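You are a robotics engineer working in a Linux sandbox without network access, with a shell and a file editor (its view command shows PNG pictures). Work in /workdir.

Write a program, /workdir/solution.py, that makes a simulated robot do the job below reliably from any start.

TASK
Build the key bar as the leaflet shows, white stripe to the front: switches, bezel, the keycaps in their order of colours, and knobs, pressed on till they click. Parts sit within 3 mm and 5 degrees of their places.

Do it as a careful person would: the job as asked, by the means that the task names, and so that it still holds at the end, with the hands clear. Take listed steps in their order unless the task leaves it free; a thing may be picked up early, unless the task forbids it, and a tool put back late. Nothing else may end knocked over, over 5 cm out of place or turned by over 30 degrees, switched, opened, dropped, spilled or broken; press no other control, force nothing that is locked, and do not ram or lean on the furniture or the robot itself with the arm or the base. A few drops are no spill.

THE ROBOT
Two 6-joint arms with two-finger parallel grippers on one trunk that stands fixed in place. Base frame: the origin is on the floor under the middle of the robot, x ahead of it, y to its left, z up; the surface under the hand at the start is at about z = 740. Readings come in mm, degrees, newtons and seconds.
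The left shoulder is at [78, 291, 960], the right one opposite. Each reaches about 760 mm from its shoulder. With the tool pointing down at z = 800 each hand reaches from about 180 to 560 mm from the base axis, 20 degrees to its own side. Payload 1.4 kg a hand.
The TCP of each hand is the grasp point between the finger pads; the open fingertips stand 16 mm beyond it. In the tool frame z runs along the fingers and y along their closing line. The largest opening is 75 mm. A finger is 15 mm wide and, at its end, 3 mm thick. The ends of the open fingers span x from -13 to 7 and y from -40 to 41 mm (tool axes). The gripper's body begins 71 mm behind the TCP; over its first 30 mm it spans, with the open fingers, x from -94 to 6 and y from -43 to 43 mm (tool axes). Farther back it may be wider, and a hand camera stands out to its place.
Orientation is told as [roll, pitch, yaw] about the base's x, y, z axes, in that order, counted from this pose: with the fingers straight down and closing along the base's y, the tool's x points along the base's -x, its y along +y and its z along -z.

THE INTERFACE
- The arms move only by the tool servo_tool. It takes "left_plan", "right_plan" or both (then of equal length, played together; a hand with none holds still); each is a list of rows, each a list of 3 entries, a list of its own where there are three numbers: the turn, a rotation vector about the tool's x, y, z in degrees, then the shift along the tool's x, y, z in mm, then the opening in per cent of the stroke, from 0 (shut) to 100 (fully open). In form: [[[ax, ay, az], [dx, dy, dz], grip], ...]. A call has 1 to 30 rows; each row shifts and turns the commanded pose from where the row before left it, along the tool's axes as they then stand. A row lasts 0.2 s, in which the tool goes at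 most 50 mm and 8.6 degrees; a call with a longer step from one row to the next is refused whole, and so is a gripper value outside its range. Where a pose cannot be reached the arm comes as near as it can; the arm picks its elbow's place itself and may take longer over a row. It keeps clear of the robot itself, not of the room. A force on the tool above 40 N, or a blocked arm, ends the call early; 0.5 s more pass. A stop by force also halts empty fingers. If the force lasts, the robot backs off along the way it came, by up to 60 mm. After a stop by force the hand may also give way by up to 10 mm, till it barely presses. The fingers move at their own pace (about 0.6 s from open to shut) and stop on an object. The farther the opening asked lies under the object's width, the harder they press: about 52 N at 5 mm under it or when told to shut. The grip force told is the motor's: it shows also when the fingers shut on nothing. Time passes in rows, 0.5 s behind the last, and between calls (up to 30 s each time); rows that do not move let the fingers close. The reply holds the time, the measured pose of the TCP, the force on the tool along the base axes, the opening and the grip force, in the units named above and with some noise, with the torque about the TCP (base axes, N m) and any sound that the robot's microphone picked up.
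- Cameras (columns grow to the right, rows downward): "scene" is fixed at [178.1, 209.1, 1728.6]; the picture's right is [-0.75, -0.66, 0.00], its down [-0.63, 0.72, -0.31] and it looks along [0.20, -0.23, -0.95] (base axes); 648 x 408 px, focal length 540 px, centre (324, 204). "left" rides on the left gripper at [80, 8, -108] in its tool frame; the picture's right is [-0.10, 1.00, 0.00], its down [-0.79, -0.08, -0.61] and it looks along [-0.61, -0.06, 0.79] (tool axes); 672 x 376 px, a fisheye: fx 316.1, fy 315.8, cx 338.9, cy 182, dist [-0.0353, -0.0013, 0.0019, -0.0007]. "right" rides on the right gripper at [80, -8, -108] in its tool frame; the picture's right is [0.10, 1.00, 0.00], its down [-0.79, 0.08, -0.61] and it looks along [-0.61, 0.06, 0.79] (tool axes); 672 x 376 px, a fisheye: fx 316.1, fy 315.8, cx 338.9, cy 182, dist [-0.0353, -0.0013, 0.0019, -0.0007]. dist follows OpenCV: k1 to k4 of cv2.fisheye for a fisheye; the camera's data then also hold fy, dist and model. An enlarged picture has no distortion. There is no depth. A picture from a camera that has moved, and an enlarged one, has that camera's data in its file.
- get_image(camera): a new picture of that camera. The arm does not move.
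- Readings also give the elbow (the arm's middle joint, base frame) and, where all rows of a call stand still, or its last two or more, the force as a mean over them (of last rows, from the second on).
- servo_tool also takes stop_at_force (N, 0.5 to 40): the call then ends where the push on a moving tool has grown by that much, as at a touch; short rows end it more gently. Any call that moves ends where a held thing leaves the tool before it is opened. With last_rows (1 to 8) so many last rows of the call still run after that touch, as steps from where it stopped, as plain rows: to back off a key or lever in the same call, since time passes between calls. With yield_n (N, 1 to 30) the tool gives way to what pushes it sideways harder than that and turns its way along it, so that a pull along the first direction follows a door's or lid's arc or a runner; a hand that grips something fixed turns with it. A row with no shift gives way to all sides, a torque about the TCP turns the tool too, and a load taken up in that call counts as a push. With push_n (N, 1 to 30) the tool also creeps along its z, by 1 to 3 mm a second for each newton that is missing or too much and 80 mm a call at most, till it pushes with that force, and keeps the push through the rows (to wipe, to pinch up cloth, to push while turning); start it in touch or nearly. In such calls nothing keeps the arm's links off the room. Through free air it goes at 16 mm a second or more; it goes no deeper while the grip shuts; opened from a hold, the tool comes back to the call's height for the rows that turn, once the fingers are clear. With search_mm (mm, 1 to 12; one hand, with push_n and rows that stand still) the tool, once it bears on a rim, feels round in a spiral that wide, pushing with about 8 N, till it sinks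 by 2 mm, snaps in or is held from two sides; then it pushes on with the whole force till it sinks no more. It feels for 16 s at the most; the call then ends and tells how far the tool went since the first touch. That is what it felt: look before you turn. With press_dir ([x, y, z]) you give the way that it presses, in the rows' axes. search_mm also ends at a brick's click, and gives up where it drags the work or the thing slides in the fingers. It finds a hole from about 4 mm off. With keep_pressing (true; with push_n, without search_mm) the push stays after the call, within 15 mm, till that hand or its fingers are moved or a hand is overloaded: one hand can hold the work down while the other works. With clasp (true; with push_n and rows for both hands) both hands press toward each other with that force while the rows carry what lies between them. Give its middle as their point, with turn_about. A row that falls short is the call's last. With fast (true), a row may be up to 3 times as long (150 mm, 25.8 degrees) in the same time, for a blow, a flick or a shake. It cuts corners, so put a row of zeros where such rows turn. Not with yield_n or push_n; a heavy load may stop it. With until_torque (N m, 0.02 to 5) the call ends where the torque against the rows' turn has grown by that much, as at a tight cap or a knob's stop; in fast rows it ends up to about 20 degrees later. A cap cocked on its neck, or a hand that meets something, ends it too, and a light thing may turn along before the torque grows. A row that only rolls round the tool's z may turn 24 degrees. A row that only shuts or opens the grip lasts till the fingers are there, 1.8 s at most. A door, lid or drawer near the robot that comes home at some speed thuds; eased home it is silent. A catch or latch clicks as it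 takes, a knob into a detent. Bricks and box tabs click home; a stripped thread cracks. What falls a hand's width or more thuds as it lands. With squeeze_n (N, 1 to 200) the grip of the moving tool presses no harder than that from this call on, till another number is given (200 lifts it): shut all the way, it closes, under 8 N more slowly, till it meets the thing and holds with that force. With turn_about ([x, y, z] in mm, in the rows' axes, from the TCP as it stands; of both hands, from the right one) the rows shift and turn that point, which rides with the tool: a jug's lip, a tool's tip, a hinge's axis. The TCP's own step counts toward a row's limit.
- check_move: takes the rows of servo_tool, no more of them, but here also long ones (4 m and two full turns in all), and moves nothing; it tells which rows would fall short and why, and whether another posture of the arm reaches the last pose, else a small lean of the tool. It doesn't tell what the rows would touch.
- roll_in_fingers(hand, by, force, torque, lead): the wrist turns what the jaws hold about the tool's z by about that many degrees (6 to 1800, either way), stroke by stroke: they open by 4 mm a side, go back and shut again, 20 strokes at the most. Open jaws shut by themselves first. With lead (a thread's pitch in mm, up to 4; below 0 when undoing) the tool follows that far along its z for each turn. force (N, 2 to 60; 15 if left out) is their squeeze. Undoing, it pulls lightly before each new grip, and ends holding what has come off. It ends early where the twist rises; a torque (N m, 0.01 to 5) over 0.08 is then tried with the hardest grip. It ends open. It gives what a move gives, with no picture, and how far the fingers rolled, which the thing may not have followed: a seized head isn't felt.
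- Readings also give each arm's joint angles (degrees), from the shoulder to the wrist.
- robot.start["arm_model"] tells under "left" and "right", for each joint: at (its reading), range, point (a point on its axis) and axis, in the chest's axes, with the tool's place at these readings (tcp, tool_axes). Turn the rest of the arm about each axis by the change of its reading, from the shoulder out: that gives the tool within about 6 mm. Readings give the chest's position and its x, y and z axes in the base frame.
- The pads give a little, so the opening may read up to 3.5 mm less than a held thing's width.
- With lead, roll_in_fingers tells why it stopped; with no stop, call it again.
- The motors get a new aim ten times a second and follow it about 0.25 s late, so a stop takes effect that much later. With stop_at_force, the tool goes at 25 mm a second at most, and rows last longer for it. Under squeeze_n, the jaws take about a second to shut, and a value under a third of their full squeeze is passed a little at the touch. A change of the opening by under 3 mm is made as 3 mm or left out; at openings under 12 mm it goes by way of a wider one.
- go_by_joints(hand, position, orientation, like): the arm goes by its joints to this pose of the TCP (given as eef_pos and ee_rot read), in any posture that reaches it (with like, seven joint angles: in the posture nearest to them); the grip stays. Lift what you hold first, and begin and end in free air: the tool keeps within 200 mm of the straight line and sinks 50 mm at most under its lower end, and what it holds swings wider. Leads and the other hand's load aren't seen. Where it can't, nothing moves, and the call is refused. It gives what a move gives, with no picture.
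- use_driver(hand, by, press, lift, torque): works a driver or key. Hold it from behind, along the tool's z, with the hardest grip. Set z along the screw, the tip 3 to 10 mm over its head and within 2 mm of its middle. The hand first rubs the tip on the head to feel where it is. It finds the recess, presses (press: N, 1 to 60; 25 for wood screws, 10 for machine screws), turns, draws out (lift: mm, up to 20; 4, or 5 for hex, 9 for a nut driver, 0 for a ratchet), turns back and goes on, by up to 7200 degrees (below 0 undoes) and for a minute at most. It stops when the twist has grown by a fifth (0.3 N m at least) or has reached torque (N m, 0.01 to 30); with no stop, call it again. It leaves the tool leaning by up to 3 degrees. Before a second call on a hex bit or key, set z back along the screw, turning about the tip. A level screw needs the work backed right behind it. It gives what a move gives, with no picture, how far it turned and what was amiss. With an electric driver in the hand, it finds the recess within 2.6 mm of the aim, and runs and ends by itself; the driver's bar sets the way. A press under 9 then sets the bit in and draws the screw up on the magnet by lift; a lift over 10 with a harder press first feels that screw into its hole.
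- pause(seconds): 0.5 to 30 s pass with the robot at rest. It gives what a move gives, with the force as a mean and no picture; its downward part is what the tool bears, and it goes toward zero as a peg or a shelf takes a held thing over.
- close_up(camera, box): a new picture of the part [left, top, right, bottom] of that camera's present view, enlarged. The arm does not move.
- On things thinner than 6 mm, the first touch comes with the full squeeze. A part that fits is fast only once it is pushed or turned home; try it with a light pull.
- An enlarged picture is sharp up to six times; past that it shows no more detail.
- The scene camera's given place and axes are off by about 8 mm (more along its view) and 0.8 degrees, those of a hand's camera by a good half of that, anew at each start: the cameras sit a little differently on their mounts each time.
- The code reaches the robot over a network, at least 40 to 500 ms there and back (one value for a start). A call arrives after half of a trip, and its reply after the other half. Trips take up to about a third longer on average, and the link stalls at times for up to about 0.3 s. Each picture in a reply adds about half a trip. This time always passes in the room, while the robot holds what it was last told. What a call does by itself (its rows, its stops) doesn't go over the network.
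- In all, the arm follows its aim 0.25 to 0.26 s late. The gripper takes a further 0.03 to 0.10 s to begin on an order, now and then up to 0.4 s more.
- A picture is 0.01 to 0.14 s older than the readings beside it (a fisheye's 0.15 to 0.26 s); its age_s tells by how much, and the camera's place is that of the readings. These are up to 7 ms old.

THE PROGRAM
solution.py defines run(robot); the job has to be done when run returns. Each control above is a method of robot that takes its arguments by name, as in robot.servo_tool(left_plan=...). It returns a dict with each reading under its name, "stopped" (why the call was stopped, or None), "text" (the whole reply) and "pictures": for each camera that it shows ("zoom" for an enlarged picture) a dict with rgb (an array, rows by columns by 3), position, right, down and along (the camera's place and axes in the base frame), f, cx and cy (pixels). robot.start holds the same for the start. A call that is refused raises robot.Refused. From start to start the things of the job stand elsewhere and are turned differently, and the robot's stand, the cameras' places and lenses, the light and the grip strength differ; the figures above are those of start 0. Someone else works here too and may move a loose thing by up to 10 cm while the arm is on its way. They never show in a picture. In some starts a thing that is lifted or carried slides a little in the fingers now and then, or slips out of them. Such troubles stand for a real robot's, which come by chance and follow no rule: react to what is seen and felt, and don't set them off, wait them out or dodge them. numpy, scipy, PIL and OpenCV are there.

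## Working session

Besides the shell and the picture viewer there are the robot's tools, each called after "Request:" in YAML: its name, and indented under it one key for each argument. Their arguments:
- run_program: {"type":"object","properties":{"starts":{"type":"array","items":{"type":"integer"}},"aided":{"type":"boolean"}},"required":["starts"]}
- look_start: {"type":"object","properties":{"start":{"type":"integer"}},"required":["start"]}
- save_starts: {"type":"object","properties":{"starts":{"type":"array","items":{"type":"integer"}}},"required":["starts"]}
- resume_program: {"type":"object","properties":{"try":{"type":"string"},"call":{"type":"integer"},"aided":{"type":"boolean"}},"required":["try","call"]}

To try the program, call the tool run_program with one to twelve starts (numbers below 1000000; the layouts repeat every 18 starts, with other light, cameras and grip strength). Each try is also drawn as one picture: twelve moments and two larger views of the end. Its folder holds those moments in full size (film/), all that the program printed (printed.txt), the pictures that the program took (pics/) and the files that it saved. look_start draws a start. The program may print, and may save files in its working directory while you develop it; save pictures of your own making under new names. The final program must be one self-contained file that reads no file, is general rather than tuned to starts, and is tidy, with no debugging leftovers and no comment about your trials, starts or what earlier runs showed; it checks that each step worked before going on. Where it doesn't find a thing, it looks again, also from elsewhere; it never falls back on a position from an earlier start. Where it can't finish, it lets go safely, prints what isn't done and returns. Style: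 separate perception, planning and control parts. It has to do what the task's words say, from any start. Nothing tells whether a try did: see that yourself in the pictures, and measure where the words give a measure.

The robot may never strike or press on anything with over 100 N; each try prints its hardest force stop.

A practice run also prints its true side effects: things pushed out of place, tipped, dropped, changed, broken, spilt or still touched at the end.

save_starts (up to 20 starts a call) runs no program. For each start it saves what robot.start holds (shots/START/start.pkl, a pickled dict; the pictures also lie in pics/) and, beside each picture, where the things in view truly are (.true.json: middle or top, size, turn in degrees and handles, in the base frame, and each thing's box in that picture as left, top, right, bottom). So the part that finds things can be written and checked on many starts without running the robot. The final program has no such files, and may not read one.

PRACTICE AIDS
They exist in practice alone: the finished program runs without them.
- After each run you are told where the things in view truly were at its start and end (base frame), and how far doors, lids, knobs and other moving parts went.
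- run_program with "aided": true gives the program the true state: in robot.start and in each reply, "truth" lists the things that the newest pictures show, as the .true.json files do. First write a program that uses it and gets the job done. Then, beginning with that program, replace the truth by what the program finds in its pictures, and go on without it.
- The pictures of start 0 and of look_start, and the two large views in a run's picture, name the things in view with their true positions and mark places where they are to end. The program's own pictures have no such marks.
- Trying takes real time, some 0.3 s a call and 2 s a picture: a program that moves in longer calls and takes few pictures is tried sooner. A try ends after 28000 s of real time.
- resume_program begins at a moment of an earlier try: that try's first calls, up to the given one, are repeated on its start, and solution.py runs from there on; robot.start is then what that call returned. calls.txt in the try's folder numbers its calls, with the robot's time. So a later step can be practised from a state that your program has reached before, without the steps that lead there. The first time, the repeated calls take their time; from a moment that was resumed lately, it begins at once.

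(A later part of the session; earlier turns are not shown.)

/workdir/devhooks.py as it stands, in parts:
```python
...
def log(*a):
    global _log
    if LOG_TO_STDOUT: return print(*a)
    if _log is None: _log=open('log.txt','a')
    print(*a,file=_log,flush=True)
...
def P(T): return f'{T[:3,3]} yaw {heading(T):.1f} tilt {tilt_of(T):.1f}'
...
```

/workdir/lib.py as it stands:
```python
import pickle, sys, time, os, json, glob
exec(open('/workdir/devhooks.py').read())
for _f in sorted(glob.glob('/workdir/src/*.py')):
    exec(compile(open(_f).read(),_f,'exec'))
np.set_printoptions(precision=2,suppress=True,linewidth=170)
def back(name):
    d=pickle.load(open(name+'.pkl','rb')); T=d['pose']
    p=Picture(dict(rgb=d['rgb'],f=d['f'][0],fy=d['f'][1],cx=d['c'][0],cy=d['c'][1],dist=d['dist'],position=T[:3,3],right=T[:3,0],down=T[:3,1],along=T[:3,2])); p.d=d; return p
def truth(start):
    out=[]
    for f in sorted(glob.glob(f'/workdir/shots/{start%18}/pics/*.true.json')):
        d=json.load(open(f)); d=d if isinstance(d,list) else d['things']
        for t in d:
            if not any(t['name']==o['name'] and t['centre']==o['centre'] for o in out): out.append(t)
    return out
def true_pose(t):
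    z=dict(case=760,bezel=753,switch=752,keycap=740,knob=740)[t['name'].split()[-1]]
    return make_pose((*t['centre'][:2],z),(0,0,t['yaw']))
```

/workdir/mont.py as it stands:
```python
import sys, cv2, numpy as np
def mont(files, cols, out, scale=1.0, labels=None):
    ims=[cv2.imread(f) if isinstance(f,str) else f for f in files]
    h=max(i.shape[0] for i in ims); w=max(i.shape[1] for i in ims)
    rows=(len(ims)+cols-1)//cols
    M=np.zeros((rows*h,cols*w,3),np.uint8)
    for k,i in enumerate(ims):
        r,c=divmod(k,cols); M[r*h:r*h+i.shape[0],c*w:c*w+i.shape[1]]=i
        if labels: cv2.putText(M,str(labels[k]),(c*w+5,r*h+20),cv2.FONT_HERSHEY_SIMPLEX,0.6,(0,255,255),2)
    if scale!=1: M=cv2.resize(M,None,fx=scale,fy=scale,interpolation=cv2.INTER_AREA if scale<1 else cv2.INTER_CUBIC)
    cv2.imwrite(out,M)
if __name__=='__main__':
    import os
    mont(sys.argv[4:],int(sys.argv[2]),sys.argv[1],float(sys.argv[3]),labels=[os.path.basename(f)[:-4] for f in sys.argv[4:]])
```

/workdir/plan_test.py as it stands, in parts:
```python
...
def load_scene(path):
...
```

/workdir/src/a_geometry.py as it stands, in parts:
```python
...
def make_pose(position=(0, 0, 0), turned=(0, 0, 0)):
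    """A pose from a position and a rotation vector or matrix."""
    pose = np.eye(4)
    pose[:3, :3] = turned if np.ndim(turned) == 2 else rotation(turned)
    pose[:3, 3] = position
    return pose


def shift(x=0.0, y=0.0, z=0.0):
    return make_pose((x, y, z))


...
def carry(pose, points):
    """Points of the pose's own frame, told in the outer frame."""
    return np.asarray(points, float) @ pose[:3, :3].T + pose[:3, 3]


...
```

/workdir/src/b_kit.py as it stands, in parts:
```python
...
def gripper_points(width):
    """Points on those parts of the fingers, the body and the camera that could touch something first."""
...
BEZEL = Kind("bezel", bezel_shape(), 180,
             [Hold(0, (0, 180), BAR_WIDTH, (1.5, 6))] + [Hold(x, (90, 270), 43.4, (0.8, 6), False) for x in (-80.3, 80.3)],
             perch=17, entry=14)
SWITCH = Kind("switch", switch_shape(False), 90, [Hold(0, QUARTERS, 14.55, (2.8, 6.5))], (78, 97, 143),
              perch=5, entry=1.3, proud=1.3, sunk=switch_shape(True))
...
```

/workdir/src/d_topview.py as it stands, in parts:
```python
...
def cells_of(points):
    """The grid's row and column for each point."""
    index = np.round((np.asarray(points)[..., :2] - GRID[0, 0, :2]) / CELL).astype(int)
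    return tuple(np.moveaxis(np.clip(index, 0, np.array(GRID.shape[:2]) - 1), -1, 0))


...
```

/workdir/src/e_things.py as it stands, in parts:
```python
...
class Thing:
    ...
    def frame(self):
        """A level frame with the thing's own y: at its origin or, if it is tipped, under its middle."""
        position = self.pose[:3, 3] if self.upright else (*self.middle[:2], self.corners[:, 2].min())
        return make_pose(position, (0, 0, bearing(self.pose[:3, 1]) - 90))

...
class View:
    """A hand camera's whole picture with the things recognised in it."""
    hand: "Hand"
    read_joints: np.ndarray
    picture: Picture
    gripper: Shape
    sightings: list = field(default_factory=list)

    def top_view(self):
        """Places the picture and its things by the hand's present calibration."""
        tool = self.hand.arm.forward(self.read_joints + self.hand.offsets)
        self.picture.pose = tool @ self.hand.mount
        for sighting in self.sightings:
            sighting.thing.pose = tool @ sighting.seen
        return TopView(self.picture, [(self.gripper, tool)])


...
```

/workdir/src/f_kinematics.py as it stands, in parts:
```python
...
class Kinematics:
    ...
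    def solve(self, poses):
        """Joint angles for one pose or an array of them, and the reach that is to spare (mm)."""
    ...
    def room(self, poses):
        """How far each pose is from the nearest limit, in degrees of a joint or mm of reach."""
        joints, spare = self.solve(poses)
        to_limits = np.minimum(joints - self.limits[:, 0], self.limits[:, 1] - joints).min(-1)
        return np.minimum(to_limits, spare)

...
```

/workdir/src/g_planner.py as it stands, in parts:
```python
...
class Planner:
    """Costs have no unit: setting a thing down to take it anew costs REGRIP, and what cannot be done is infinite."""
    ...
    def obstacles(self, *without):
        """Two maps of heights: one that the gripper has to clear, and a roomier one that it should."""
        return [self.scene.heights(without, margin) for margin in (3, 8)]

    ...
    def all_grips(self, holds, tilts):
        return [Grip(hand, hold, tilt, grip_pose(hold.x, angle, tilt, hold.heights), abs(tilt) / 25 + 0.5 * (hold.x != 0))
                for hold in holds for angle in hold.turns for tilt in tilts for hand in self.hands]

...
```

```bash
cd /workdir; d=$(ls -d runs/* | tail -1); echo $d; cat $d/printed.txt | tail -30; grep -v '^      \|   >\|   seen\|stripe' $d/log.txt | cut -c1-170 | head -150
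```

```text
runs/034_start1
Setback: the case did not come down on the table.
Setback: the case did not come down on the table.
Setback: no way was found to move the case.
Setback: the case did not come down on the table.
Setback: the case is not where it was.
Setback: the case and its stripe were not found.
Setback: the case and its stripe were not found.
Setback: the case and its stripe were not found.
Setback: the case and its stripe were not found.
Setback: the case and its stripe were not found.
Setback: the case and its stripe were not found.
Not done: bezel, red keycap, orange keycap, yellow keycap, green keycap, blue keycap, white keycap, knob, knob
camera left [-1.93  3.34 -3.96 -0.35 -0.08  0.31] 0.78
camera right [-2.77  4.58  3.09  0.08  0.07 -0.44] 0.77
calibration left [ 0.42  2.18 -1.    1.25  0.64  2.36  0.51  2.36  1.85 -0.4  -1.19] 44 [1.03 1.74 0.56 0.5  0.37 0.27]
calibration right [ 0.69  1.8  -1.45  1.11  0.94 -1.59 -0.56 -2.43  2.91  0.07 -0.76] 44 [1.03 1.74 0.56 0.5  0.37 0.27]
   edge 0.15 247.9978182830523
THING switch [464.96 152.12 752.3 ] yaw 33.3 tilt 0.0 752.6
THING yellow keycap [283.42 -83.07 740.  ] yaw -178.3 tilt 0.0 740.0
THING switch [446.99 183.74 752.3 ] yaw 33.5 tilt 0.0 752.6
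THING white keycap [ 318.7  -240.81  740.  ] yaw -87.3 tilt 0.0 740.0
THING green keycap [ 453.59 -209.34  740.  ] yaw -112.4 tilt 0.0 740.0
THING switch [426.68 213.65 752.3 ] yaw -146.6 tilt 0.0 752.6
THING blue keycap [ 405.61 -222.69  740.  ] yaw 151.1 tilt 0.0 740.0
THING switch [393.64 193.32 752.3 ] yaw 123.3 tilt 0.0 752.6
THING red keycap [ 475.59 -344.92  740.  ] yaw -170.9 tilt 0.0 740.0
THING switch [411.5  160.62 752.3 ] yaw 122.9 tilt 0.0 752.6
THING orange keycap [ 529.3  -309.76  740.  ] yaw 178.3 tilt 0.0 740.0
THING switch [430.99 130.33 752.3 ] yaw -147.0 tilt 0.0 752.6
THING bezel [530.89 -17.48 752.6 ] yaw 97.0 tilt 0.0 752.6
THING knob [ 473.8  -248.31  740.  ] yaw -177.9 tilt 0.0 740.0
THING knob [ 535.   -232.87  740.  ] yaw -176.6 tilt 0.0 740.0
THING case [386.57 -56.89 760.  ] yaw -100.5 tilt 0.0 740.0
work spot [350. -10. 760.] yaw -90.0 tilt 0.0 11.8 stay inf
PLAN 0.0 last [350. -10. 760.] yaw -90.0 tilt 0.0
TAKE case [386.57 -56.89 760.  ] yaw -100.5 tilt 0.0 right x 0 tilt 0 joints [ 40.64  51.36  83.49  45.78  89.55 -38.87]
   located case [-1.87  2.3   0.11 -0.5   0.01  0.19] 0.95 773
   located case [ 0.22  0.01 -0.01 -0.09 -0.37 -0.04] 0.94 637
   pick miss [ 0.27  0.02  2.74  0.06 -0.2   0.4 ] [-0.3   0.18 -1.77]
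   located case [ 0.39 -0.65 -0.12  0.   -0.09 -0.03] 0.94 630
   pick miss [-0.32  0.66  1.25  0.06 -0.2   0.53] [-0.37  0.22 -2.51]
   held [ 0.03  0.02  0.03 -0.17 -0.11 -0.46] 0.93 577 
   held [ 0.04  0.02  0.06 -0.21 -0.12 -0.46] 0.9 560 
   set down [-2.91  0.26  0.61  0.18  0.41  0.01] 0.7
   set down [ 0.15  0.65  0.19  0.18  0.41 -0.29] 1.3
   set down [ 0.39 -0.22  0.31  0.38  0.21 -0.4 ] 0.5
   set down [ 0.48  0.29  0.6   0.48  0.21 -0.4 ] 0.4
SETBACK the case did not come down on the table
   held [-0.06 -0.01  0.13 -0.09 -1.15 -0.11] 0.9 565 
   set down [-1.45 -1.73  0.36 -0.96 -0.3   0.24] 3.1
   set down [-0.07 -0.41  0.54 -0.68 -0.45  0.23] 2.2
   set down [ 0.42 -0.01  0.53 -0.68 -0.45  0.13] 2.2
   set down [ 0.52  0.39  0.22 -0.54 -0.46  0.03] 2.7
   edge 0.15 246.5021817169477
THING white keycap [ 321.1  -242.09  740.  ] yaw -87.5 tilt 0.0 740.0
THING green keycap [ 453.71 -208.56  740.  ] yaw 157.6 tilt 0.0 740.0
THING yellow keycap [280.93 -83.42 740.  ] yaw -177.9 tilt 0.0 740.0
THING blue keycap [ 407.36 -224.95  740.  ] yaw 151.1 tilt 0.0 740.0
THING switch [424.47 211.95 752.3 ] yaw 123.0 tilt 0.0 752.6
THING red keycap [ 478.03 -347.51  740.  ] yaw -170.8 tilt 0.0 740.0
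THING orange keycap [ 529.83 -311.25  740.  ] yaw -91.8 tilt 0.0 740.0
THING bezel [530.86 -16.38 752.6 ] yaw 97.0 tilt 0.0 752.6
THING switch [435.73 131.32 752.3 ] yaw 123.1 tilt 0.0 752.6
THING switch [410.24 161.71 752.3 ] yaw 33.4 tilt 0.0 752.6
THING switch [467.62 152.07 752.3 ] yaw 33.1 tilt 0.0 752.6
THING switch [390.39 191.73 752.3 ] yaw 33.6 tilt 0.0 752.6
THING knob [ 473.1  -246.73  740.  ] yaw -179.2 tilt 0.0 740.0
THING switch [441.73 182.35 752.3 ] yaw 123.4 tilt 0.0 752.6
THING knob [ 538.06 -235.38  740.  ] yaw 178.2 tilt 0.0 740.0
THING case [356.74   1.03 760.  ] yaw -44.6 tilt 0.0 740.0
work spot [350. -10. 760.] yaw -90.0 tilt 0.0 11.8 stay inf
PLAN 0.0 last [350. -10. 760.] yaw -90.0 tilt 0.0
TAKE case [356.74   1.03 760.  ] yaw -44.6 tilt 0.0 left x 0 tilt 0 joints [45.41 56.82 73.6  50.7  89.44  0.76]
   located case [-1.48 -3.8  -0.21 -0.08 -0.21 -0.42] 0.96 778
   located case [-0.99 -0.12  0.05  0.11 -0.2  -0.02] 0.95 669
   pick miss [ 1.98  0.66  3.67 -0.06 -0.3  -0.39] [-0.24 -0.74 -2.42]
   located case [ 0.14 -0.4   0.03 -0.   -0.15  0.06] 0.96 650
   pick miss [ 0.08 -0.07  0.31 -0.06 -0.45 -0.65] [-0.62 -0.67 -2.64]
   held [-0.16  0.05 -0.01 -0.14  0.01  0.62] 0.95 604 
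   held [-0.16  0.04 -0.05 -0.17  0.07  0.61] 0.95 604 
   set down [-0.49 -0.17  0.41 -0.05  0.11 -0.24] 0.9
   set down [ 0.02  0.51  0.51 -0.06 -0.09 -0.14] 1.1
   set down [ 0.41 -0.67  0.29 -0.16 -0.08 -0.24] 0.5
   set down [ 0.12  0.91  0.11 -0.16 -0.08 -0.14] 2.2
SETBACK the case did not come down on the table
   held [-0.09  0.06 -0.   -0.08  0.39  0.49] 0.94 599 
   set down [-0.74 -0.45  0.03  0.11 -0.13 -0.07] 0.6
   set down [-0.42  0.12  0.13 -0.07 -0.27  0.03] 0.1
   set down [-0.02 -0.58 -0.09 -0.14 -0.39  0.14] 1.2
   located case [-0.33 -0.03  1.38  0.01 -0.14 -0.23] 0.96 778
   edge 0.16 246.4978182830523
THING switch [415.16 162.14 752.3 ] yaw 123.4 tilt 0.0 752.6
THING switch [447.02 183.18 752.3 ] yaw 33.4 tilt 0.0 752.6
THING switch [467.03 152.99 752.3 ] yaw -146.6 tilt 0.0 752.6
THING white keycap [ 318.95 -240.03  740.  ] yaw -87.6 tilt 0.0 740.0
THING switch [426.4  212.95 752.3 ] yaw -146.7 tilt 0.0 752.6
THING switch [394.02 190.27 752.3 ] yaw 123.1 tilt 0.0 752.6
THING yellow keycap [282.21 -86.82 740.  ] yaw 91.7 tilt 0.0 740.0
THING switch [433.36 134.24 752.3 ] yaw -146.6 tilt 0.0 752.6
THING blue keycap [ 404.49 -226.08  740.  ] yaw 151.3 tilt 0.0 740.0
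THING green keycap [ 451.54 -211.9   740.  ] yaw 157.8 tilt 0.0 740.0
THING bezel [529.59 -20.33 752.6 ] yaw 97.0 tilt 0.0 752.6
THING orange keycap [ 527.31 -311.97  740.  ] yaw 178.2 tilt 0.0 740.0
THING red keycap [ 474.98 -348.18  740.  ] yaw -171.1 tilt 0.0 740.0
THING knob [ 473.39 -247.59  740.  ] yaw 179.4 tilt 0.0 740.0
THING knob [ 534.83 -231.92  740.  ] yaw -178.7 tilt 0.0 740.0
THING case [335.2  -2.6 760. ] yaw -75.0 tilt 0.0 740.0
work spot [390.   0. 760.] yaw -90.0 tilt 0.0 17.9 stay inf
SETBACK no way was found to move the case
   edge 0.15 244.9978182830523
THING switch [447.14 183.57 752.3 ] yaw 33.5 tilt 0.0 752.6
THING green keycap [ 453.75 -208.99  740.  ] yaw -112.4 tilt 0.0 740.0
THING yellow keycap [282.31 -82.59 740.  ] yaw -178.1 tilt 0.0 740.0
THING blue keycap [ 407.38 -222.47  740.  ] yaw 151.4 tilt 0.0 740.0
THING white keycap [ 321.26 -240.24  740.  ] yaw 92.5 tilt 0.0 740.0
THING red keycap [ 478.28 -344.51  740.  ] yaw -170.6 tilt 0.0 740.0
THING switch [393.33 191.05 752.3 ] yaw 33.1 tilt 0.0 752.6
THING switch [425.38 211.91 752.3 ] yaw 123.0 tilt 0.0 752.6
THING orange keycap [ 529.86 -308.12  740.  ] yaw -91.7 tilt 0.0 740.0
THING knob [ 537.43 -231.6   740.  ] yaw 178.8 tilt 0.0 740.0
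THING switch [432.05 132.79 752.3 ] yaw 33.4 tilt 0.0 752.6
THING switch [412.31 163.07 752.3 ] yaw 33.2 tilt 0.0 752.6
THING knob [ 476.62 -247.81  740.  ] yaw 178.7 tilt 0.0 740.0
THING switch [463.65 153.53 752.3 ] yaw 123.6 tilt 0.0 752.6
THING bezel [531.09 -19.03 752.6 ] yaw 96.8 tilt 0.0 752.6
THING case [336.07  -4.03 760.  ] yaw -75.3 tilt 0.0 740.0
work spot [350. -10. 760.] yaw -90.0 tilt 0.0 11.8 stay inf
PLAN 0.0 last [350. -10. 760.] yaw -90.0 tilt 0.0
TAKE case [336.07  -4.03 760.  ] yaw -75.3 tilt 0.0 left x 0 tilt 0 joints [ 50.5   53.54  79.88  47.64  89.34 -24.84]
   located case [-1.35 -0.14 -0.05  0.02 -0.25 -0.03] 0.96 765
   located case [ 0.26  0.18  0.26 -0.03 -0.24  0.15] 0.95 633
   pick miss [ 0.65 -0.22 -1.52 -0.31 -0.41 -0.64] [-1.13 -1.11 -1.82]
   located case [ 0.47  0.68 -0.16  0.11 -0.02  0.06] 0.95 648
   pick miss [-0.31  0.16 -0.24 -0.31 -0.43 -0.1 ] [-0.89 -1.57 -1.56]
   held [ 0.15  0.07  0.13 -0.21 -0.08  0.02] 0.95 600 
   held [ 0.14  0.06  0.11 -0.18 -0.06  0.01] 0.95 605 
   set down [ 0.46  1.24  0.54  0.01 -0.3  -0.23] 0.1
   set down [ 1.15 -0.25  0.1  -0.1  -0.5  -0.32] 2.4
   set down [ 0.66 -0.75  0.08 -0.3  -0.58 -0.52] 1.4
   set down [ 0.27  0.64  0.11 -0.2  -0.49 -0.42] 0.4
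SETBACK the case did not come down on the table
   held [ 0.13  0.08  0.14 -0.19  0.15 -0.07] 0.95 595 
   set down [-0.88  1.66 -0.01 -0.23  0.09 -0.14] 2.1
   located case [-0.03  0.43  0.9  -0.11 -0.12 -0.03] 0.96 777
   edge 0.16 244.9978182830523
THING switch [465.64 152.04 752.3 ] yaw 123.3 tilt 0.0 752.6
THING switch [415.17 162.3  752.3 ] yaw 33.5 tilt 0.0 752.6
THING white keycap [ 319.81 -239.45  740.  ] yaw -177.4 tilt 0.0 740.0
THING switch [447.03 183.38 752.3 ] yaw -146.5 tilt 0.0 752.6
THING switch [394.48 192.5  752.3 ] yaw 123.4 tilt 0.0 752.6
THING yellow keycap [281.11 -85.75 740.  ] yaw 91.6 tilt 0.0 740.0
THING switch [432.44 130.17 752.3 ] yaw -146.9 tilt 0.0 752.6
THING switch [425.57 215.1  752.3 ] yaw 33.4 tilt 0.0 752.6
THING blue keycap [ 403.15 -224.57  740.  ] yaw -118.8 tilt 0.0 740.0
THING green keycap [ 450.1  -210.44  740.  ] yaw 158.0 tilt 0.0 740.0
THING bezel [530.29 -20.84 752.6 ] yaw 97.0 tilt 0.0 752.6
THING orange keycap [ 525.45 -310.27  740.  ] yaw 88.2 tilt 0.0 740.0
THING red keycap [ 473.17 -346.26  740.  ] yaw -171.2 tilt 0.0 740.0
THING knob [ 474.95 -246.99  740.  ] yaw 179.5 tilt 0.0 740.0
THING knob [ 534.87 -230.61  740.  ] yaw -178.0 tilt 0.0 740.0
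THING case [359.14   0.44 760.  ] yaw -45.3 tilt 0.0 740.0
work spot [350. -10. 760.] yaw -90.0 tilt 0.0 11.8 stay inf
```

```bash
cd /workdir; cat > lg.sh <<'E'
#!/bin/bash
# lg.sh dir [from-pattern] : compact log
f=$1/log.txt
grep -v '^      \|   >\|   seen\|stripe \|^THING\|edge \|^camera\|^calib' $f | sed 's/  */ /g; s/\[ /[/g; s/ tilt 0.0//' | cut -c1-150
E
chmod +x lg.sh; ./lg.sh runs/034_start1 | awk '/^SEAT 0/{f=1} f' | head -150
```

```text
SEAT 0 switch 414.4
PLAN 0.0 last [351.72 38.28 761.25] yaw 89.6 tilt 0.2
TAKE switch [465.64 152.04 752.3 ] yaw 123.3 left x 0 tilt 0 joints [23.61 56.98 71.27 52.99 89.9 -33.11]
 located switch [-1.8 1.01 -0.25 0.57 0.06 0.07] 0.9 126
 located switch [-1.17 -1.47 0.37 -0.36 -0.12 -0.18] 0.9 132
 pick miss [1.72 1.29 -0.86 -0.51 -0.34 -0.02] [-1.54 -0.96 -1.98]
 held [0.28 -0.02 -0.47 0.07 -0.62 -0.01] 0.75 70 
 located case [-0.51 -2.62 -0.38 -0.16 0.21 -0.29] 0.95 568
 held [0.3 -0.03 -0.39 -0.02 -0.39 -0.08] 0.76 70 
 bar 0.91 281 SIGHT [-3.67 -0.58 38.62 0.4 0.31 0.11] [-0.81 -0.67 -1.65]
 held [0.32 -0.04 -0.28 0.14 -0.18 -0.12] 0.77 62 
 bar 0.94 315 SIGHT [0.76 1.49 6.06 0.75 -0.37 -0.51] [-1.56 -1.25 -1.65]
 held [0.31 -0.06 -0.3 0.01 -0.25 -0.24] 0.71 66 
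 bar 0.93 319 SIGHT [0.72 0.9 5.49 0.61 -0.25 -0.69] [-2.13 -1.31 -1.65]
 held [0.31 -0.06 -0.27 0.02 -0.14 -0.24] 0.81 61 
 bar 0.95 270 SIGHT [-0.32 -0.15 2.04 0.58 -0.4 -0.21] [-1.87 -1.43 -1.65]
 held [0.37 -0.05 -0.15 0.19 -0.42 -0.19] 1.0 75 
 bar 0.95 261 SIGHT [-0.48 0.04 1.08 0.64 -0.19 -0.25] [-1.87 -1.43 -1.65]
 inspect switch [-0.36 -0.03 1.12 -0.13 0.53 -0.34] 0.99 140 bar 0.92
SEAT 1 switch 442.0
PLAN 0.0 last [352.12 18.97 760.1 ] yaw -90.4 tilt 0.2
TAKE switch [415.17 162.3 752.3 ] yaw 33.5 left x 0 tilt 0 joints [16.36 44.7 94.73 41.83 90.06 49.9 ]
 located switch [-0.58 -1.46 -0.03 -0.14 0.33 1.08] 0.9 126
 located switch [-1.25 -0.22 -0.43 -0.25 -0.09 -0.3 ] 0.89 130
 pick miss [0.73 1.18 -1.59 -0.04 -0.34 0.3 ] [-1.07 -1.44 -0.67]
 located switch [-0.25 -1.11 0.09 -0.07 -0.07 -0.08] 0.9 131
 pick miss [-0.3 1.4 -0.67 -0.04 -0.34 0.19] [-0.73 -1.5 -0.3 ]
 held [0.27 0.11 1.51 0.2 2.64 -0.4 ] 0.88 86 SLID
 located case [-1.56 -2.68 0.46 0.05 0.08 -0.3 ] 0.92 694
 held [0.11 -0. -0.32 0.05 0.77 0.12] 0.9 86 
 bar 0.92 382 SIGHT [-5.62 0.69 34.19 -0.3 0.99 0.13] [-1.87 -1.43 -1.65]
 held [0.17 -0.01 -0.12 -0. -0.58 0.28] 0.76 71 
 bar 0.9 316 SIGHT [-0.04 -0.49 6.61 0.51 -1.36 -0.57] [-1.21 -1.83 -1.65]
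 held [0.24 -0.01 0.16 -0.06 -1.58 0.29] 0.71 68 
 bar 0.91 308 SIGHT [-0.32 -0.47 6.41 0.43 -2.42 -0.69] [-1.21 -1.83 -1.65]
 held [0.25 0.04 0.16 0.32 -1.58 0.41] 0.69 66 
 bar 0.9 315 SIGHT [-0.97 0.48 6.01 0.53 -0.61 0.4 ] [-0.87 -1.15 -1.65]
 held [0.21 -0.01 0.2 0. -1.49 0.28] 0.7 67 
 bar 0.9 324 SIGHT [0.96 0.89 6.78 0.24 -0.36 -0.1 ] [-1.64 -1.08 -1.65]
 held [0.24 -0.03 0.18 -0.13 -1.52 0.23] 0.71 68 
 bar 0.89 294 SIGHT [0.92 0. 6.72 0.24 -0.52 -0.36] [-2.2 -0.88 -1.65]
 held [0.17 0.04 0.2 0.32 -1.03 0.18] 0.69 67 
 bar 0.92 303 SIGHT [-1.1 -1.57 7.44 0.53 0.19 -0.59] [-0.71 -0.9 -1.65]
 held [0.23 0. 0.18 0.08 -1.48 0.32] 0.69 67 
 bar 0.9 309 SIGHT [1.13 0.47 6.76 0.73 -0.75 -0.45] [-1.52 -0.8 -1.65]
 held [0.24 -0. 0.18 0.03 -1.52 0.29] 0.71 68 
 bar 0.89 303 SIGHT [1.08 0.67 6.75 0.54 -0.53 -0.66] [-2.18 -0.56 -1.65]
 held [0.21 0.04 0.19 0.25 -1.29 0.11] 0.7 67 
 bar 0.93 311 SIGHT [-0.32 -0.69 6.66 0.7 -0.29 -0.51] [-1.69 -0.57 -1.65]
 held [0.24 -0.01 0.18 -0.03 -1.49 0.29] 0.74 72 
 bar 0.9 307 SIGHT [0.75 0.57 6.72 0.54 -0.56 -0.44] [-2.18 -0.93 -1.65]
 held [0.25 -0.05 0.18 -0.29 -1.53 0.15] 0.7 68 
 bar 0.92 306 SIGHT [-0.97 -0.44 6.04 0.41 -0.56 -0.85] [-1.84 -0.9 -1.65]
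 held [0.25 -0.01 0.18 -0.01 -1.56 0.31] 0.7 68 
 bar 0.92 323 SIGHT [-0.16 0.5 6.72 0.85 -0.57 -0.15] [-1.75 -0.86 -1.65]
 held [0.25 0.01 0.21 0.06 -1.63 0.38] 0.67 65 
 bar 0.9 326 SIGHT [-0.24 0.57 6.6 0.69 -0.95 -0.02] [-1.75 -0.86 -1.65]
 held [0.29 -0. 0.18 -0.01 -2.04 0.37] 0.82 65 
 bar 0.94 285 SIGHT [-1.6 0.06 3.06 0.28 -0.84 -0.2 ] [-1.15 -1.08 -1.65]
 held [0.39 -0.04 0.01 -0.11 -1.24 0.15] 0.98 63 
 bar 0.95 285 SIGHT [-1.29 0.06 1.77 0.2 -0.16 -0.51] [-1.15 -1.08 -1.65]
 inspect switch [-0.57 -0. 1.14 -0.31 -0.06 -0.62] 0.99 140 bar 0.95
SEAT 2 switch 517.6
PLAN 0.0 last [351.97 -0.48 760. ] yaw 179.6 tilt 0.3
TAKE switch [447.03 183.38 752.3 ] yaw -146.5 left x 0 tilt 0 joints [20.82 50.68 83.42 47.15 89.96 -35.7 ]
 located switch [-1.83 1.83 -0.45 0.52 0.07 0.7 ] 0.9 127
 located switch [-0.3 -0.98 0.66 -0.09 -0.19 0. ] 0.91 133
 pick miss [1.07 0.54 -0.67 -0.28 -0.21 -0.23] [-1.34 -1.33 -0.29]
 held [-0.04 -0.4 -0.45 -0.39 -0.21 -0.41] 0.79 72 
 located case [-1.61 -1.27 0.27 -0.02 -0.14 -0.22] 0.93 725
 held [-0.05 -0.43 -0.32 0.25 -0.21 -0.24] 0.78 71 
 bar 0.88 332 SIGHT [-0.89 1.8 41.14 0.15 -0.86 0.02] [-1.15 -1.08 -1.65]
 held [-0.06 -0.45 -0.29 0.22 -0.17 -0.14] 1.0 60 
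 bar 0.93 317 SIGHT [-0.43 0.2 1.98 0.06 -0.77 -0.23] [-0.86 -1.79 -1.65]
 held [-0.06 -0.5 -0.23 -0.24 -0.17 -0.1 ] 0.94 68 
 bar 0.94 321 SIGHT [-0.56 0.04 0.94 0.09 -0.37 -0.3 ] [-0.86 -1.79 -1.65]
 inspect switch [-0.46 0. 0.91 -0.39 0.4 -0.63] 0.99 140 bar 0.97
SEAT 3 switch 539.7
PLAN 0.0 last [350.71 -20.12 760.13] yaw 89.4 tilt 0.4
TAKE switch [394.48 192.5 752.3 ] yaw 123.4 left x 0 tilt 0 joints [22.33 41.01 101.59 38.65 89.93 -34.23]
 located switch [0.66 3.17 0.21 0.32 0.39 0.15] 0.93 130
 located switch [-0.14 -0.1 -0.04 -0.16 0.25 -0.24] 0.93 136
 pick miss [-0.19 -1.07 -0.85 -0.47 -0.25 -0.01] [-1.43 -0.48 0.3 ]
 held [-0.09 -0.02 -0.09 -0.25 -1.01 -0.33] 0.79 75 
 located case [-1.04 -0.35 0.1 -0.08 0.04 -0.06] 0.92 723
 held [-0.19 -0.01 -0.01 -0.22 0.14 -0.42] 0.79 74 
 bar 0.91 309 SIGHT [-0.18 1.03 39.01 0.26 -1.2 -0.65] [-0.86 -1.79 -1.65]
 held [-0.17 -0.01 0.02 -0.2 0.14 -0.43] 0.82 63 
 bar 0.94 295 SIGHT [-0.5 0.05 2.05 -0.24 -0.6 -0.07] [-0.94 -1.82 -1.65]
 held [-0.2 -0.02 0.03 -0.18 -0.24 -0.32] 1.0 48 
 bar 0.94 305 SIGHT [-0.6 -0.01 1. -0.17 -0.32 -0.07] [-0.94 -1.82 -1.65]
 inspect switch [-0.48 -0.01 0.93 -0.41 0.24 -0.13] 0.99 141 bar 0.98
SEAT 4 switch 561.7
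PLAN 0.0 last [350.41 -38.53 760.08] yaw 179.5 tilt 0.4
TAKE switch [432.44 130.17 752.3 ] yaw -146.9 left x 0 tilt 0 joints [27.89 52.41 80.07 48.75 89.81 -29.04]
 located switch [0.85 5.32 -0.03 0.33 0.38 0.61] 0.95 132
 located switch [-0.68 -0.08 0.56 -0.14 0.13 -0.04] 0.89 130
 pick miss [0.58 0.28 0.2 -0.31 -0.17 -0.1 ] [-1.37 -0.52 -0.2 ]
 held [-0.04 0.62 0.3 -1.19 0.01 -0.21] 0.79 74 
 located case [-0.88 -0.93 0.14 -0.1 0.02 -0.09] 0.9 766
 held [-0.03 0.59 0.25 -1.6 -0.01 -0.23] 0.87 81 
 bar 0.93 304 SIGHT [-2.22 0.49 40.72 0.37 0.45 -0.36] [-0.94 -1.82 -1.65]
 held [-0.03 0.73 0.34 -0.03 -0.02 -0.26] 0.82 62 
 bar 0.95 297 SIGHT [-0.85 0.11 2.33 0.61 -1.45 -0.6 ] [-0.65 -1.83 -1.65]
 held [-0.01 0.76 0.38 -1.04 -0.25 -0.26] 0.99 60 
 bar 0.96 308 SIGHT [-0.77 0.04 1.18 0.48 -0.6 -0.65] [-0.65 -1.83 -1.65]
 inspect switch [-0.54 -0.01 1.01 -0.25 0.08 -0.68] 0.99 141 bar 0.96
SEAT 5 switch 582.0
PLAN 0.2 last [350.12 -58.18 760.11] yaw -90.5 tilt 0.4
TAKE switch [425.57 215.1 752.3 ] yaw 33.4 left x 0 tilt 0 joints [8.82 44.46 95.16 41.63 90.22 42.17]
 located switch [0.79 -0.41 -0.76 -0.22 0.45 0.65] 0.9 127
 located switch [0.17 -1.11 0.29 -0.18 -0.46 -0.36] 0.91 133
 pick miss [0.82 1.92 -0.18 0.21 -0.53 0.18] [-1.96 -1.24 -0.28]
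 held [-0.02 0.03 -0.29 0.15 0.52 -0.34] 0.78 78 
 located case [-1.3 -0.49 0.06 -0.07 0.09 -0.16] 0.9 693
 held [-0.06 0.01 -0.29 0.1 0.75 -0.4 ] 0.81 80 
 bar 0.92 240 SIGHT [-0.94 3.26 40.77 -0.02 0. -0.01] [-0.65 -1.83 -1.65]
 held [-0.08 0.02 -0.08 0.13 -0.09 -0.43] 0.82 68 
 bar 0.97 296 SIGHT [-0.38 0.1 1.95 0.45 -1.11 -0.46] [-0.43 -2.05 -1.65]
 held [-0.07 0.01 0.07 -0.28 0.75 -0.42] 0.98 81 
 bar 0.96 302 SIGHT [-0.4 0.02 0.77 0.15 -0.47 -0.46] [-0.43 -2.05 -1.65]
 inspect switch [-0.48 -0.02 1. -0.32 0.39 -0.39] 0.99 139 bar 0.91
SEAT 6 bezel 609.5
PLAN 5.0 stage [446. -46. 740.] yaw 90.0
TAKE bezel [530.29 -20.84 752.6 ] yaw 97.0 right x -80.3 tilt 20 joints [23.35 59.05 66.29 36.14 95.29 15.5 ]
 located bezel [-2.6 5.95 0.74 -0.1 -0.22 -0.02] 0.79 517
 located bezel [0.89 -0.94 1.04 0.21 -0.14 -0.19] 0.76 447
 pick miss [-0.51 2.01 -1.19 0.63 -0.21 0.66] [-0.8 -0.49 -2.42]
 held [-0.02 0.24 -0.38 0.34 0.31 -0.17] 0.73 377 
 held [0.01 0.19 -0.38 0.37 0.16 -0.03] 0.81 423 
 set down [-2.35 0.53 1.45 0.19 0.6 0.23] 7.1
 located bezel [0.87 1.19 1.97 0.08 -0.25 -0.25] 0.99 700
PLAN 0.0 last [349.47 -11.14 760.49] yaw 89.3 tilt 0.6
TAKE bezel [444.54 -44.28 741.97] yaw 90.0 tilt 0.3 right x 0 tilt 0 joints [38.2 62.87 61.55 56.23 89.58 -51.78]
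 located bezel [-3.78 -2.02 -1.39 -0.96 -0.22 0.28] 0.91 627
 located bezel [0.7 -0.64 0.1 0.03 -0.09 -0.21] 0.89 571
 pick miss [-0.75 0.84 0.05 0.54 -0.04 0. ] [-0.91 -0.69 -2.52]
 held [0.14 -0.08 0.05 -0.03 0.11 0.08] 0.85 502 
 located case [0.63 3.11 1.65 -0.36 0.06 0.4 ] 0.82 903
 held [0.13 -0.07 0.06 0.28 0.09 0.1 ] 0.85 499 
 bar 0.83 817 SIGHT [3.53 -62.05 35.57 -0.17 0.09 0.08] [2.58 -1.9 -1.81]
 held [-0.01 -0.09 0.25 -0.18 0.99 0.16] 0.88 523 
 bar 0.73 540 SIGHT [-2.32 2.19 16.08 0.35 -0.1 0.27] [0.7 -1.21 -1.81]
 held [-0.03 -0.09 0.26 -0.19 1.12 0.18] 0.9 508 
 bar 0.69 526 SIGHT [0.16 0.24 9.27 0.43 -0.76 0.11] [0.43 -0.79 -1.81]
 held [-0.03 -0.08 0.29 -0.25 0.83 0.14] 0.96 539 
 bar 0.73 556 SIGHT [0.18 -0.35 0.21 0.4 -0.55 0.08] [0.43 -0.79 -1.81]
 inspect bezel [0.39 -0.25 0.54 0.58 -0.82 0.08] 0.98 649 bar 0.72
 located case [-10.1 27.2 -2.2 0.02 -0.01 -0.45] 0.22 55
SETBACK the case is not where it was
```

```bash
cd /workdir; ls runs/034_start1/*scene*; python3 mont.py view/b.png 3 0.7 $(ls runs/034_start1/*scene.png | head -6)
```

```text
runs/034_start1/085_scene.png
runs/034_start1/086_scene.pkl
runs/034_start1/143_scene.png
runs/034_start1/144_scene.pkl
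runs/034_start1/200_scene.png
runs/034_start1/201_scene.pkl
runs/034_start1/250_scene.png
runs/034_start1/251_scene.pkl
runs/034_start1/307_scene.png
runs/034_start1/308_scene.pkl
runs/034_start1/465_scene.png
runs/034_start1/466_scene.pkl
runs/034_start1/492_scene.png
runs/034_start1/493_scene.pkl
runs/034_start1/531_scene.png
runs/034_start1/532_scene.pkl
runs/034_start1/566_scene.png
runs/034_start1/567_scene.pkl
runs/034_start1/603_scene.png
runs/034_start1/604_scene.pkl
runs/034_start1/632_scene.png
runs/034_start1/633_scene.pkl
runs/034_start1/669_scene.png
runs/034_start1/670_scene.pkl
runs/034_start1/699_scene.png
runs/034_start1/700_scene.pkl
runs/034_start1/737_scene.png
runs/034_start1/738_scene.pkl
runs/034_start1/761_scene.png
runs/034_start1/762_scene.pkl
runs/034_start1/803_scene.png
runs/034_start1/804_scene.pkl
runs/034_start1/834_scene.png
runs/034_start1/835_scene.pkl
```

View /workdir/view/b.png

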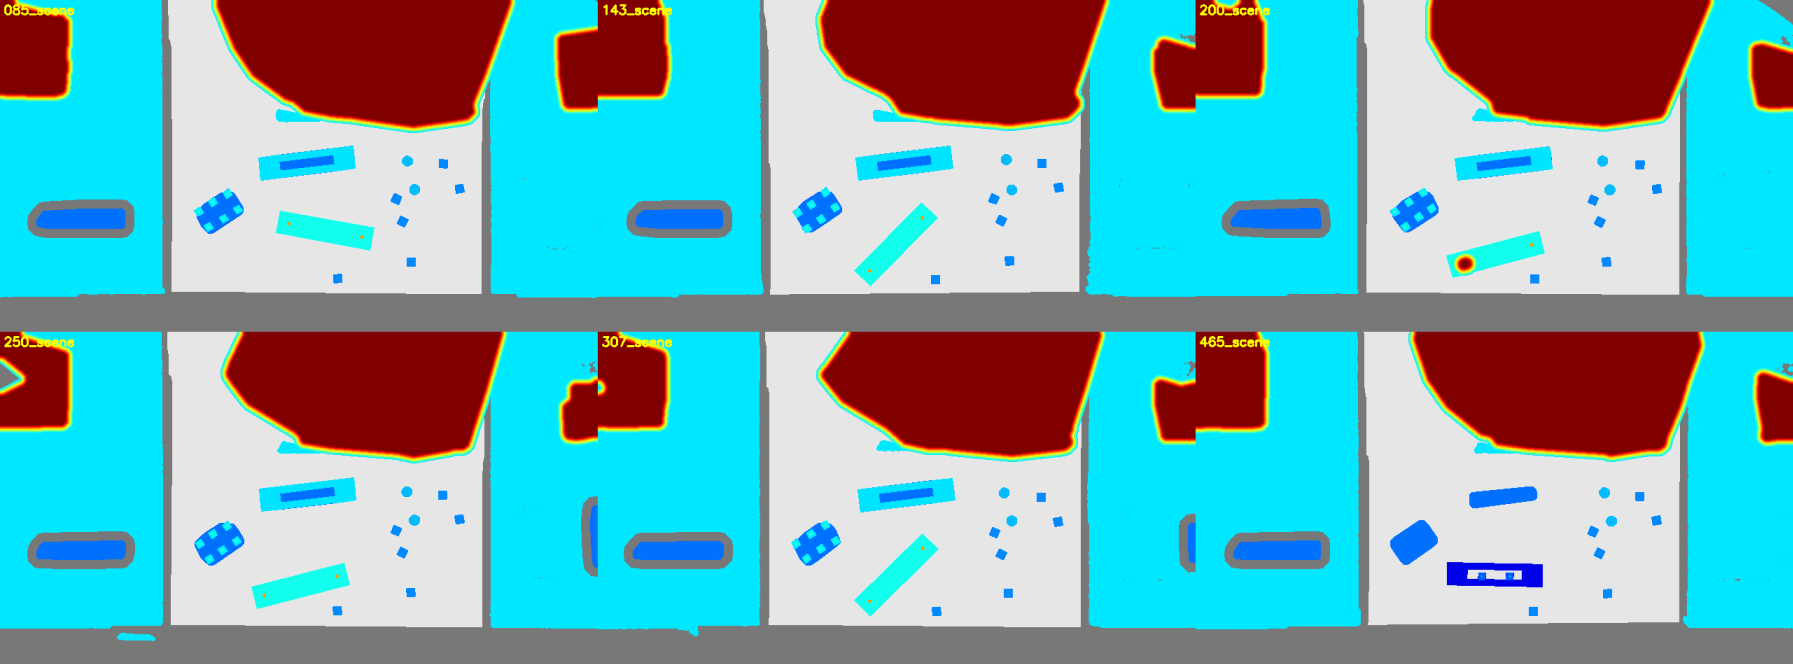

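```bash
cd /workdir; cat > t21.py <<'E'
__name__='x'
exec(open('/workdir/plan_test.py').read())
hands,sc=load_scene('runs/033_start9/scene.pkl'); pl=Planner(hands,sc)
b=[t for t in sc.loose if t.kind is BEZEL][0]; print(P(b.pose)); print([ (t['centre'],t['yaw']) for t in truth(9) if 'bezel' in t['name']])
sc.bar.pose=make_pose((390,-110,760),(0,0,-90)); sc.loose=[t for t in sc.loose if t.kind is not SWITCH]
obs=pl.obstacles(b)
for g in pl.all_grips(b.holds,(40,48,52,55,58,61)):
    T=b.frame@g.pose; j,sp=g.hand.arm.solve(T)
    if sp>-25 and g.hand.arm.room(T)>-25:
        pts=carry(T,gripper_points(g.opening)); gap=pts[:,2]-obs[0][cells_of(pts)]
        print(g.hand.side,g.hold.x,g.tilt,j.round(),round(float(sp),1),'room',g.hand.arm.room(T).round(1),g.hand.arm.room(shift(z=30)@T).round(1),'gap',gap.min().round(1),gripper_points(g.opening)[gap.argmin()])
print(hands[0].arm.limits)
E
python3 t21.py
```

```text
Traceback (most recent call last):
  File "/workdir/t21.py", line 2, in <module>
    exec(open('/workdir/plan_test.py').read())
    ~~~~^^^^^^^^^^^^^^^^^^^^^^^^^^^^^^^^^^^^^^
  File "<string>", line 1, in <module>
  File "<string>", line 4, in <module>
  File "/workdir/src/e_things.py", line 128, in <module>
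    @dataclass(eq=False)
     ~~~~~~~~~^^^^^^^^^^
AttributeError: 'NoneType' object has no attribute '__dict__'. Did you mean: '__dir__'?
```

```bash
cd /workdir; sed -i 's/hand: "Hand"/hand: object/' src/*.py; python3 t21.py
```

```text
[736.01  20.74 752.6 ] yaw 84.1 tilt 0.0
[([737.0, 25.0, 756.0], -96.0)]
right -80.3 55 [ 25.  88.  24.  18. 115.  19.] -20.3 room -20.3 -20.1 gap 1.4 [ 7.  28.2 16. ]
right -80.3 58 [ 26.  89.  24.  14. 116.  18.] -12.1 room -12.1 -11.4 gap -2.7 [ 101.  -22. -104.]
right -80.3 61 [ 26.  90.  24.  10. 117.  17.] -4.9 room -4.9 -3.6 gap -10.6 [ 101.  -22. -104.]
left 80.3 52 [ 19.  88.  24.  19. 101.   8.] -12.4 room -12.4 -12.7 gap 1.4 [  7.  -28.2  16. ]
left 80.3 55 [ 19.  89.  24.  15. 101.   7.] -3.2 room -3.2 -2.9 gap 1.4 [  7.  -28.2  16. ]
left 80.3 58 [ 19.  85.  33.   6. 102.   7.] 5.5 room 5.5 6.4 gap -2.7 [ 101.  -22. -104.]
left 80.3 61 [ 19.  83.  42.  -3. 102.   6.] 13.2 room 13.2 14.7 gap -10.6 [ 101.  -22. -104.]
[[-148.  173.]
 [ -88.  118.]
 [   2.  175.]
 [ -88.   88.]
 [   2.  178.]
 [-118.  118.]]
```

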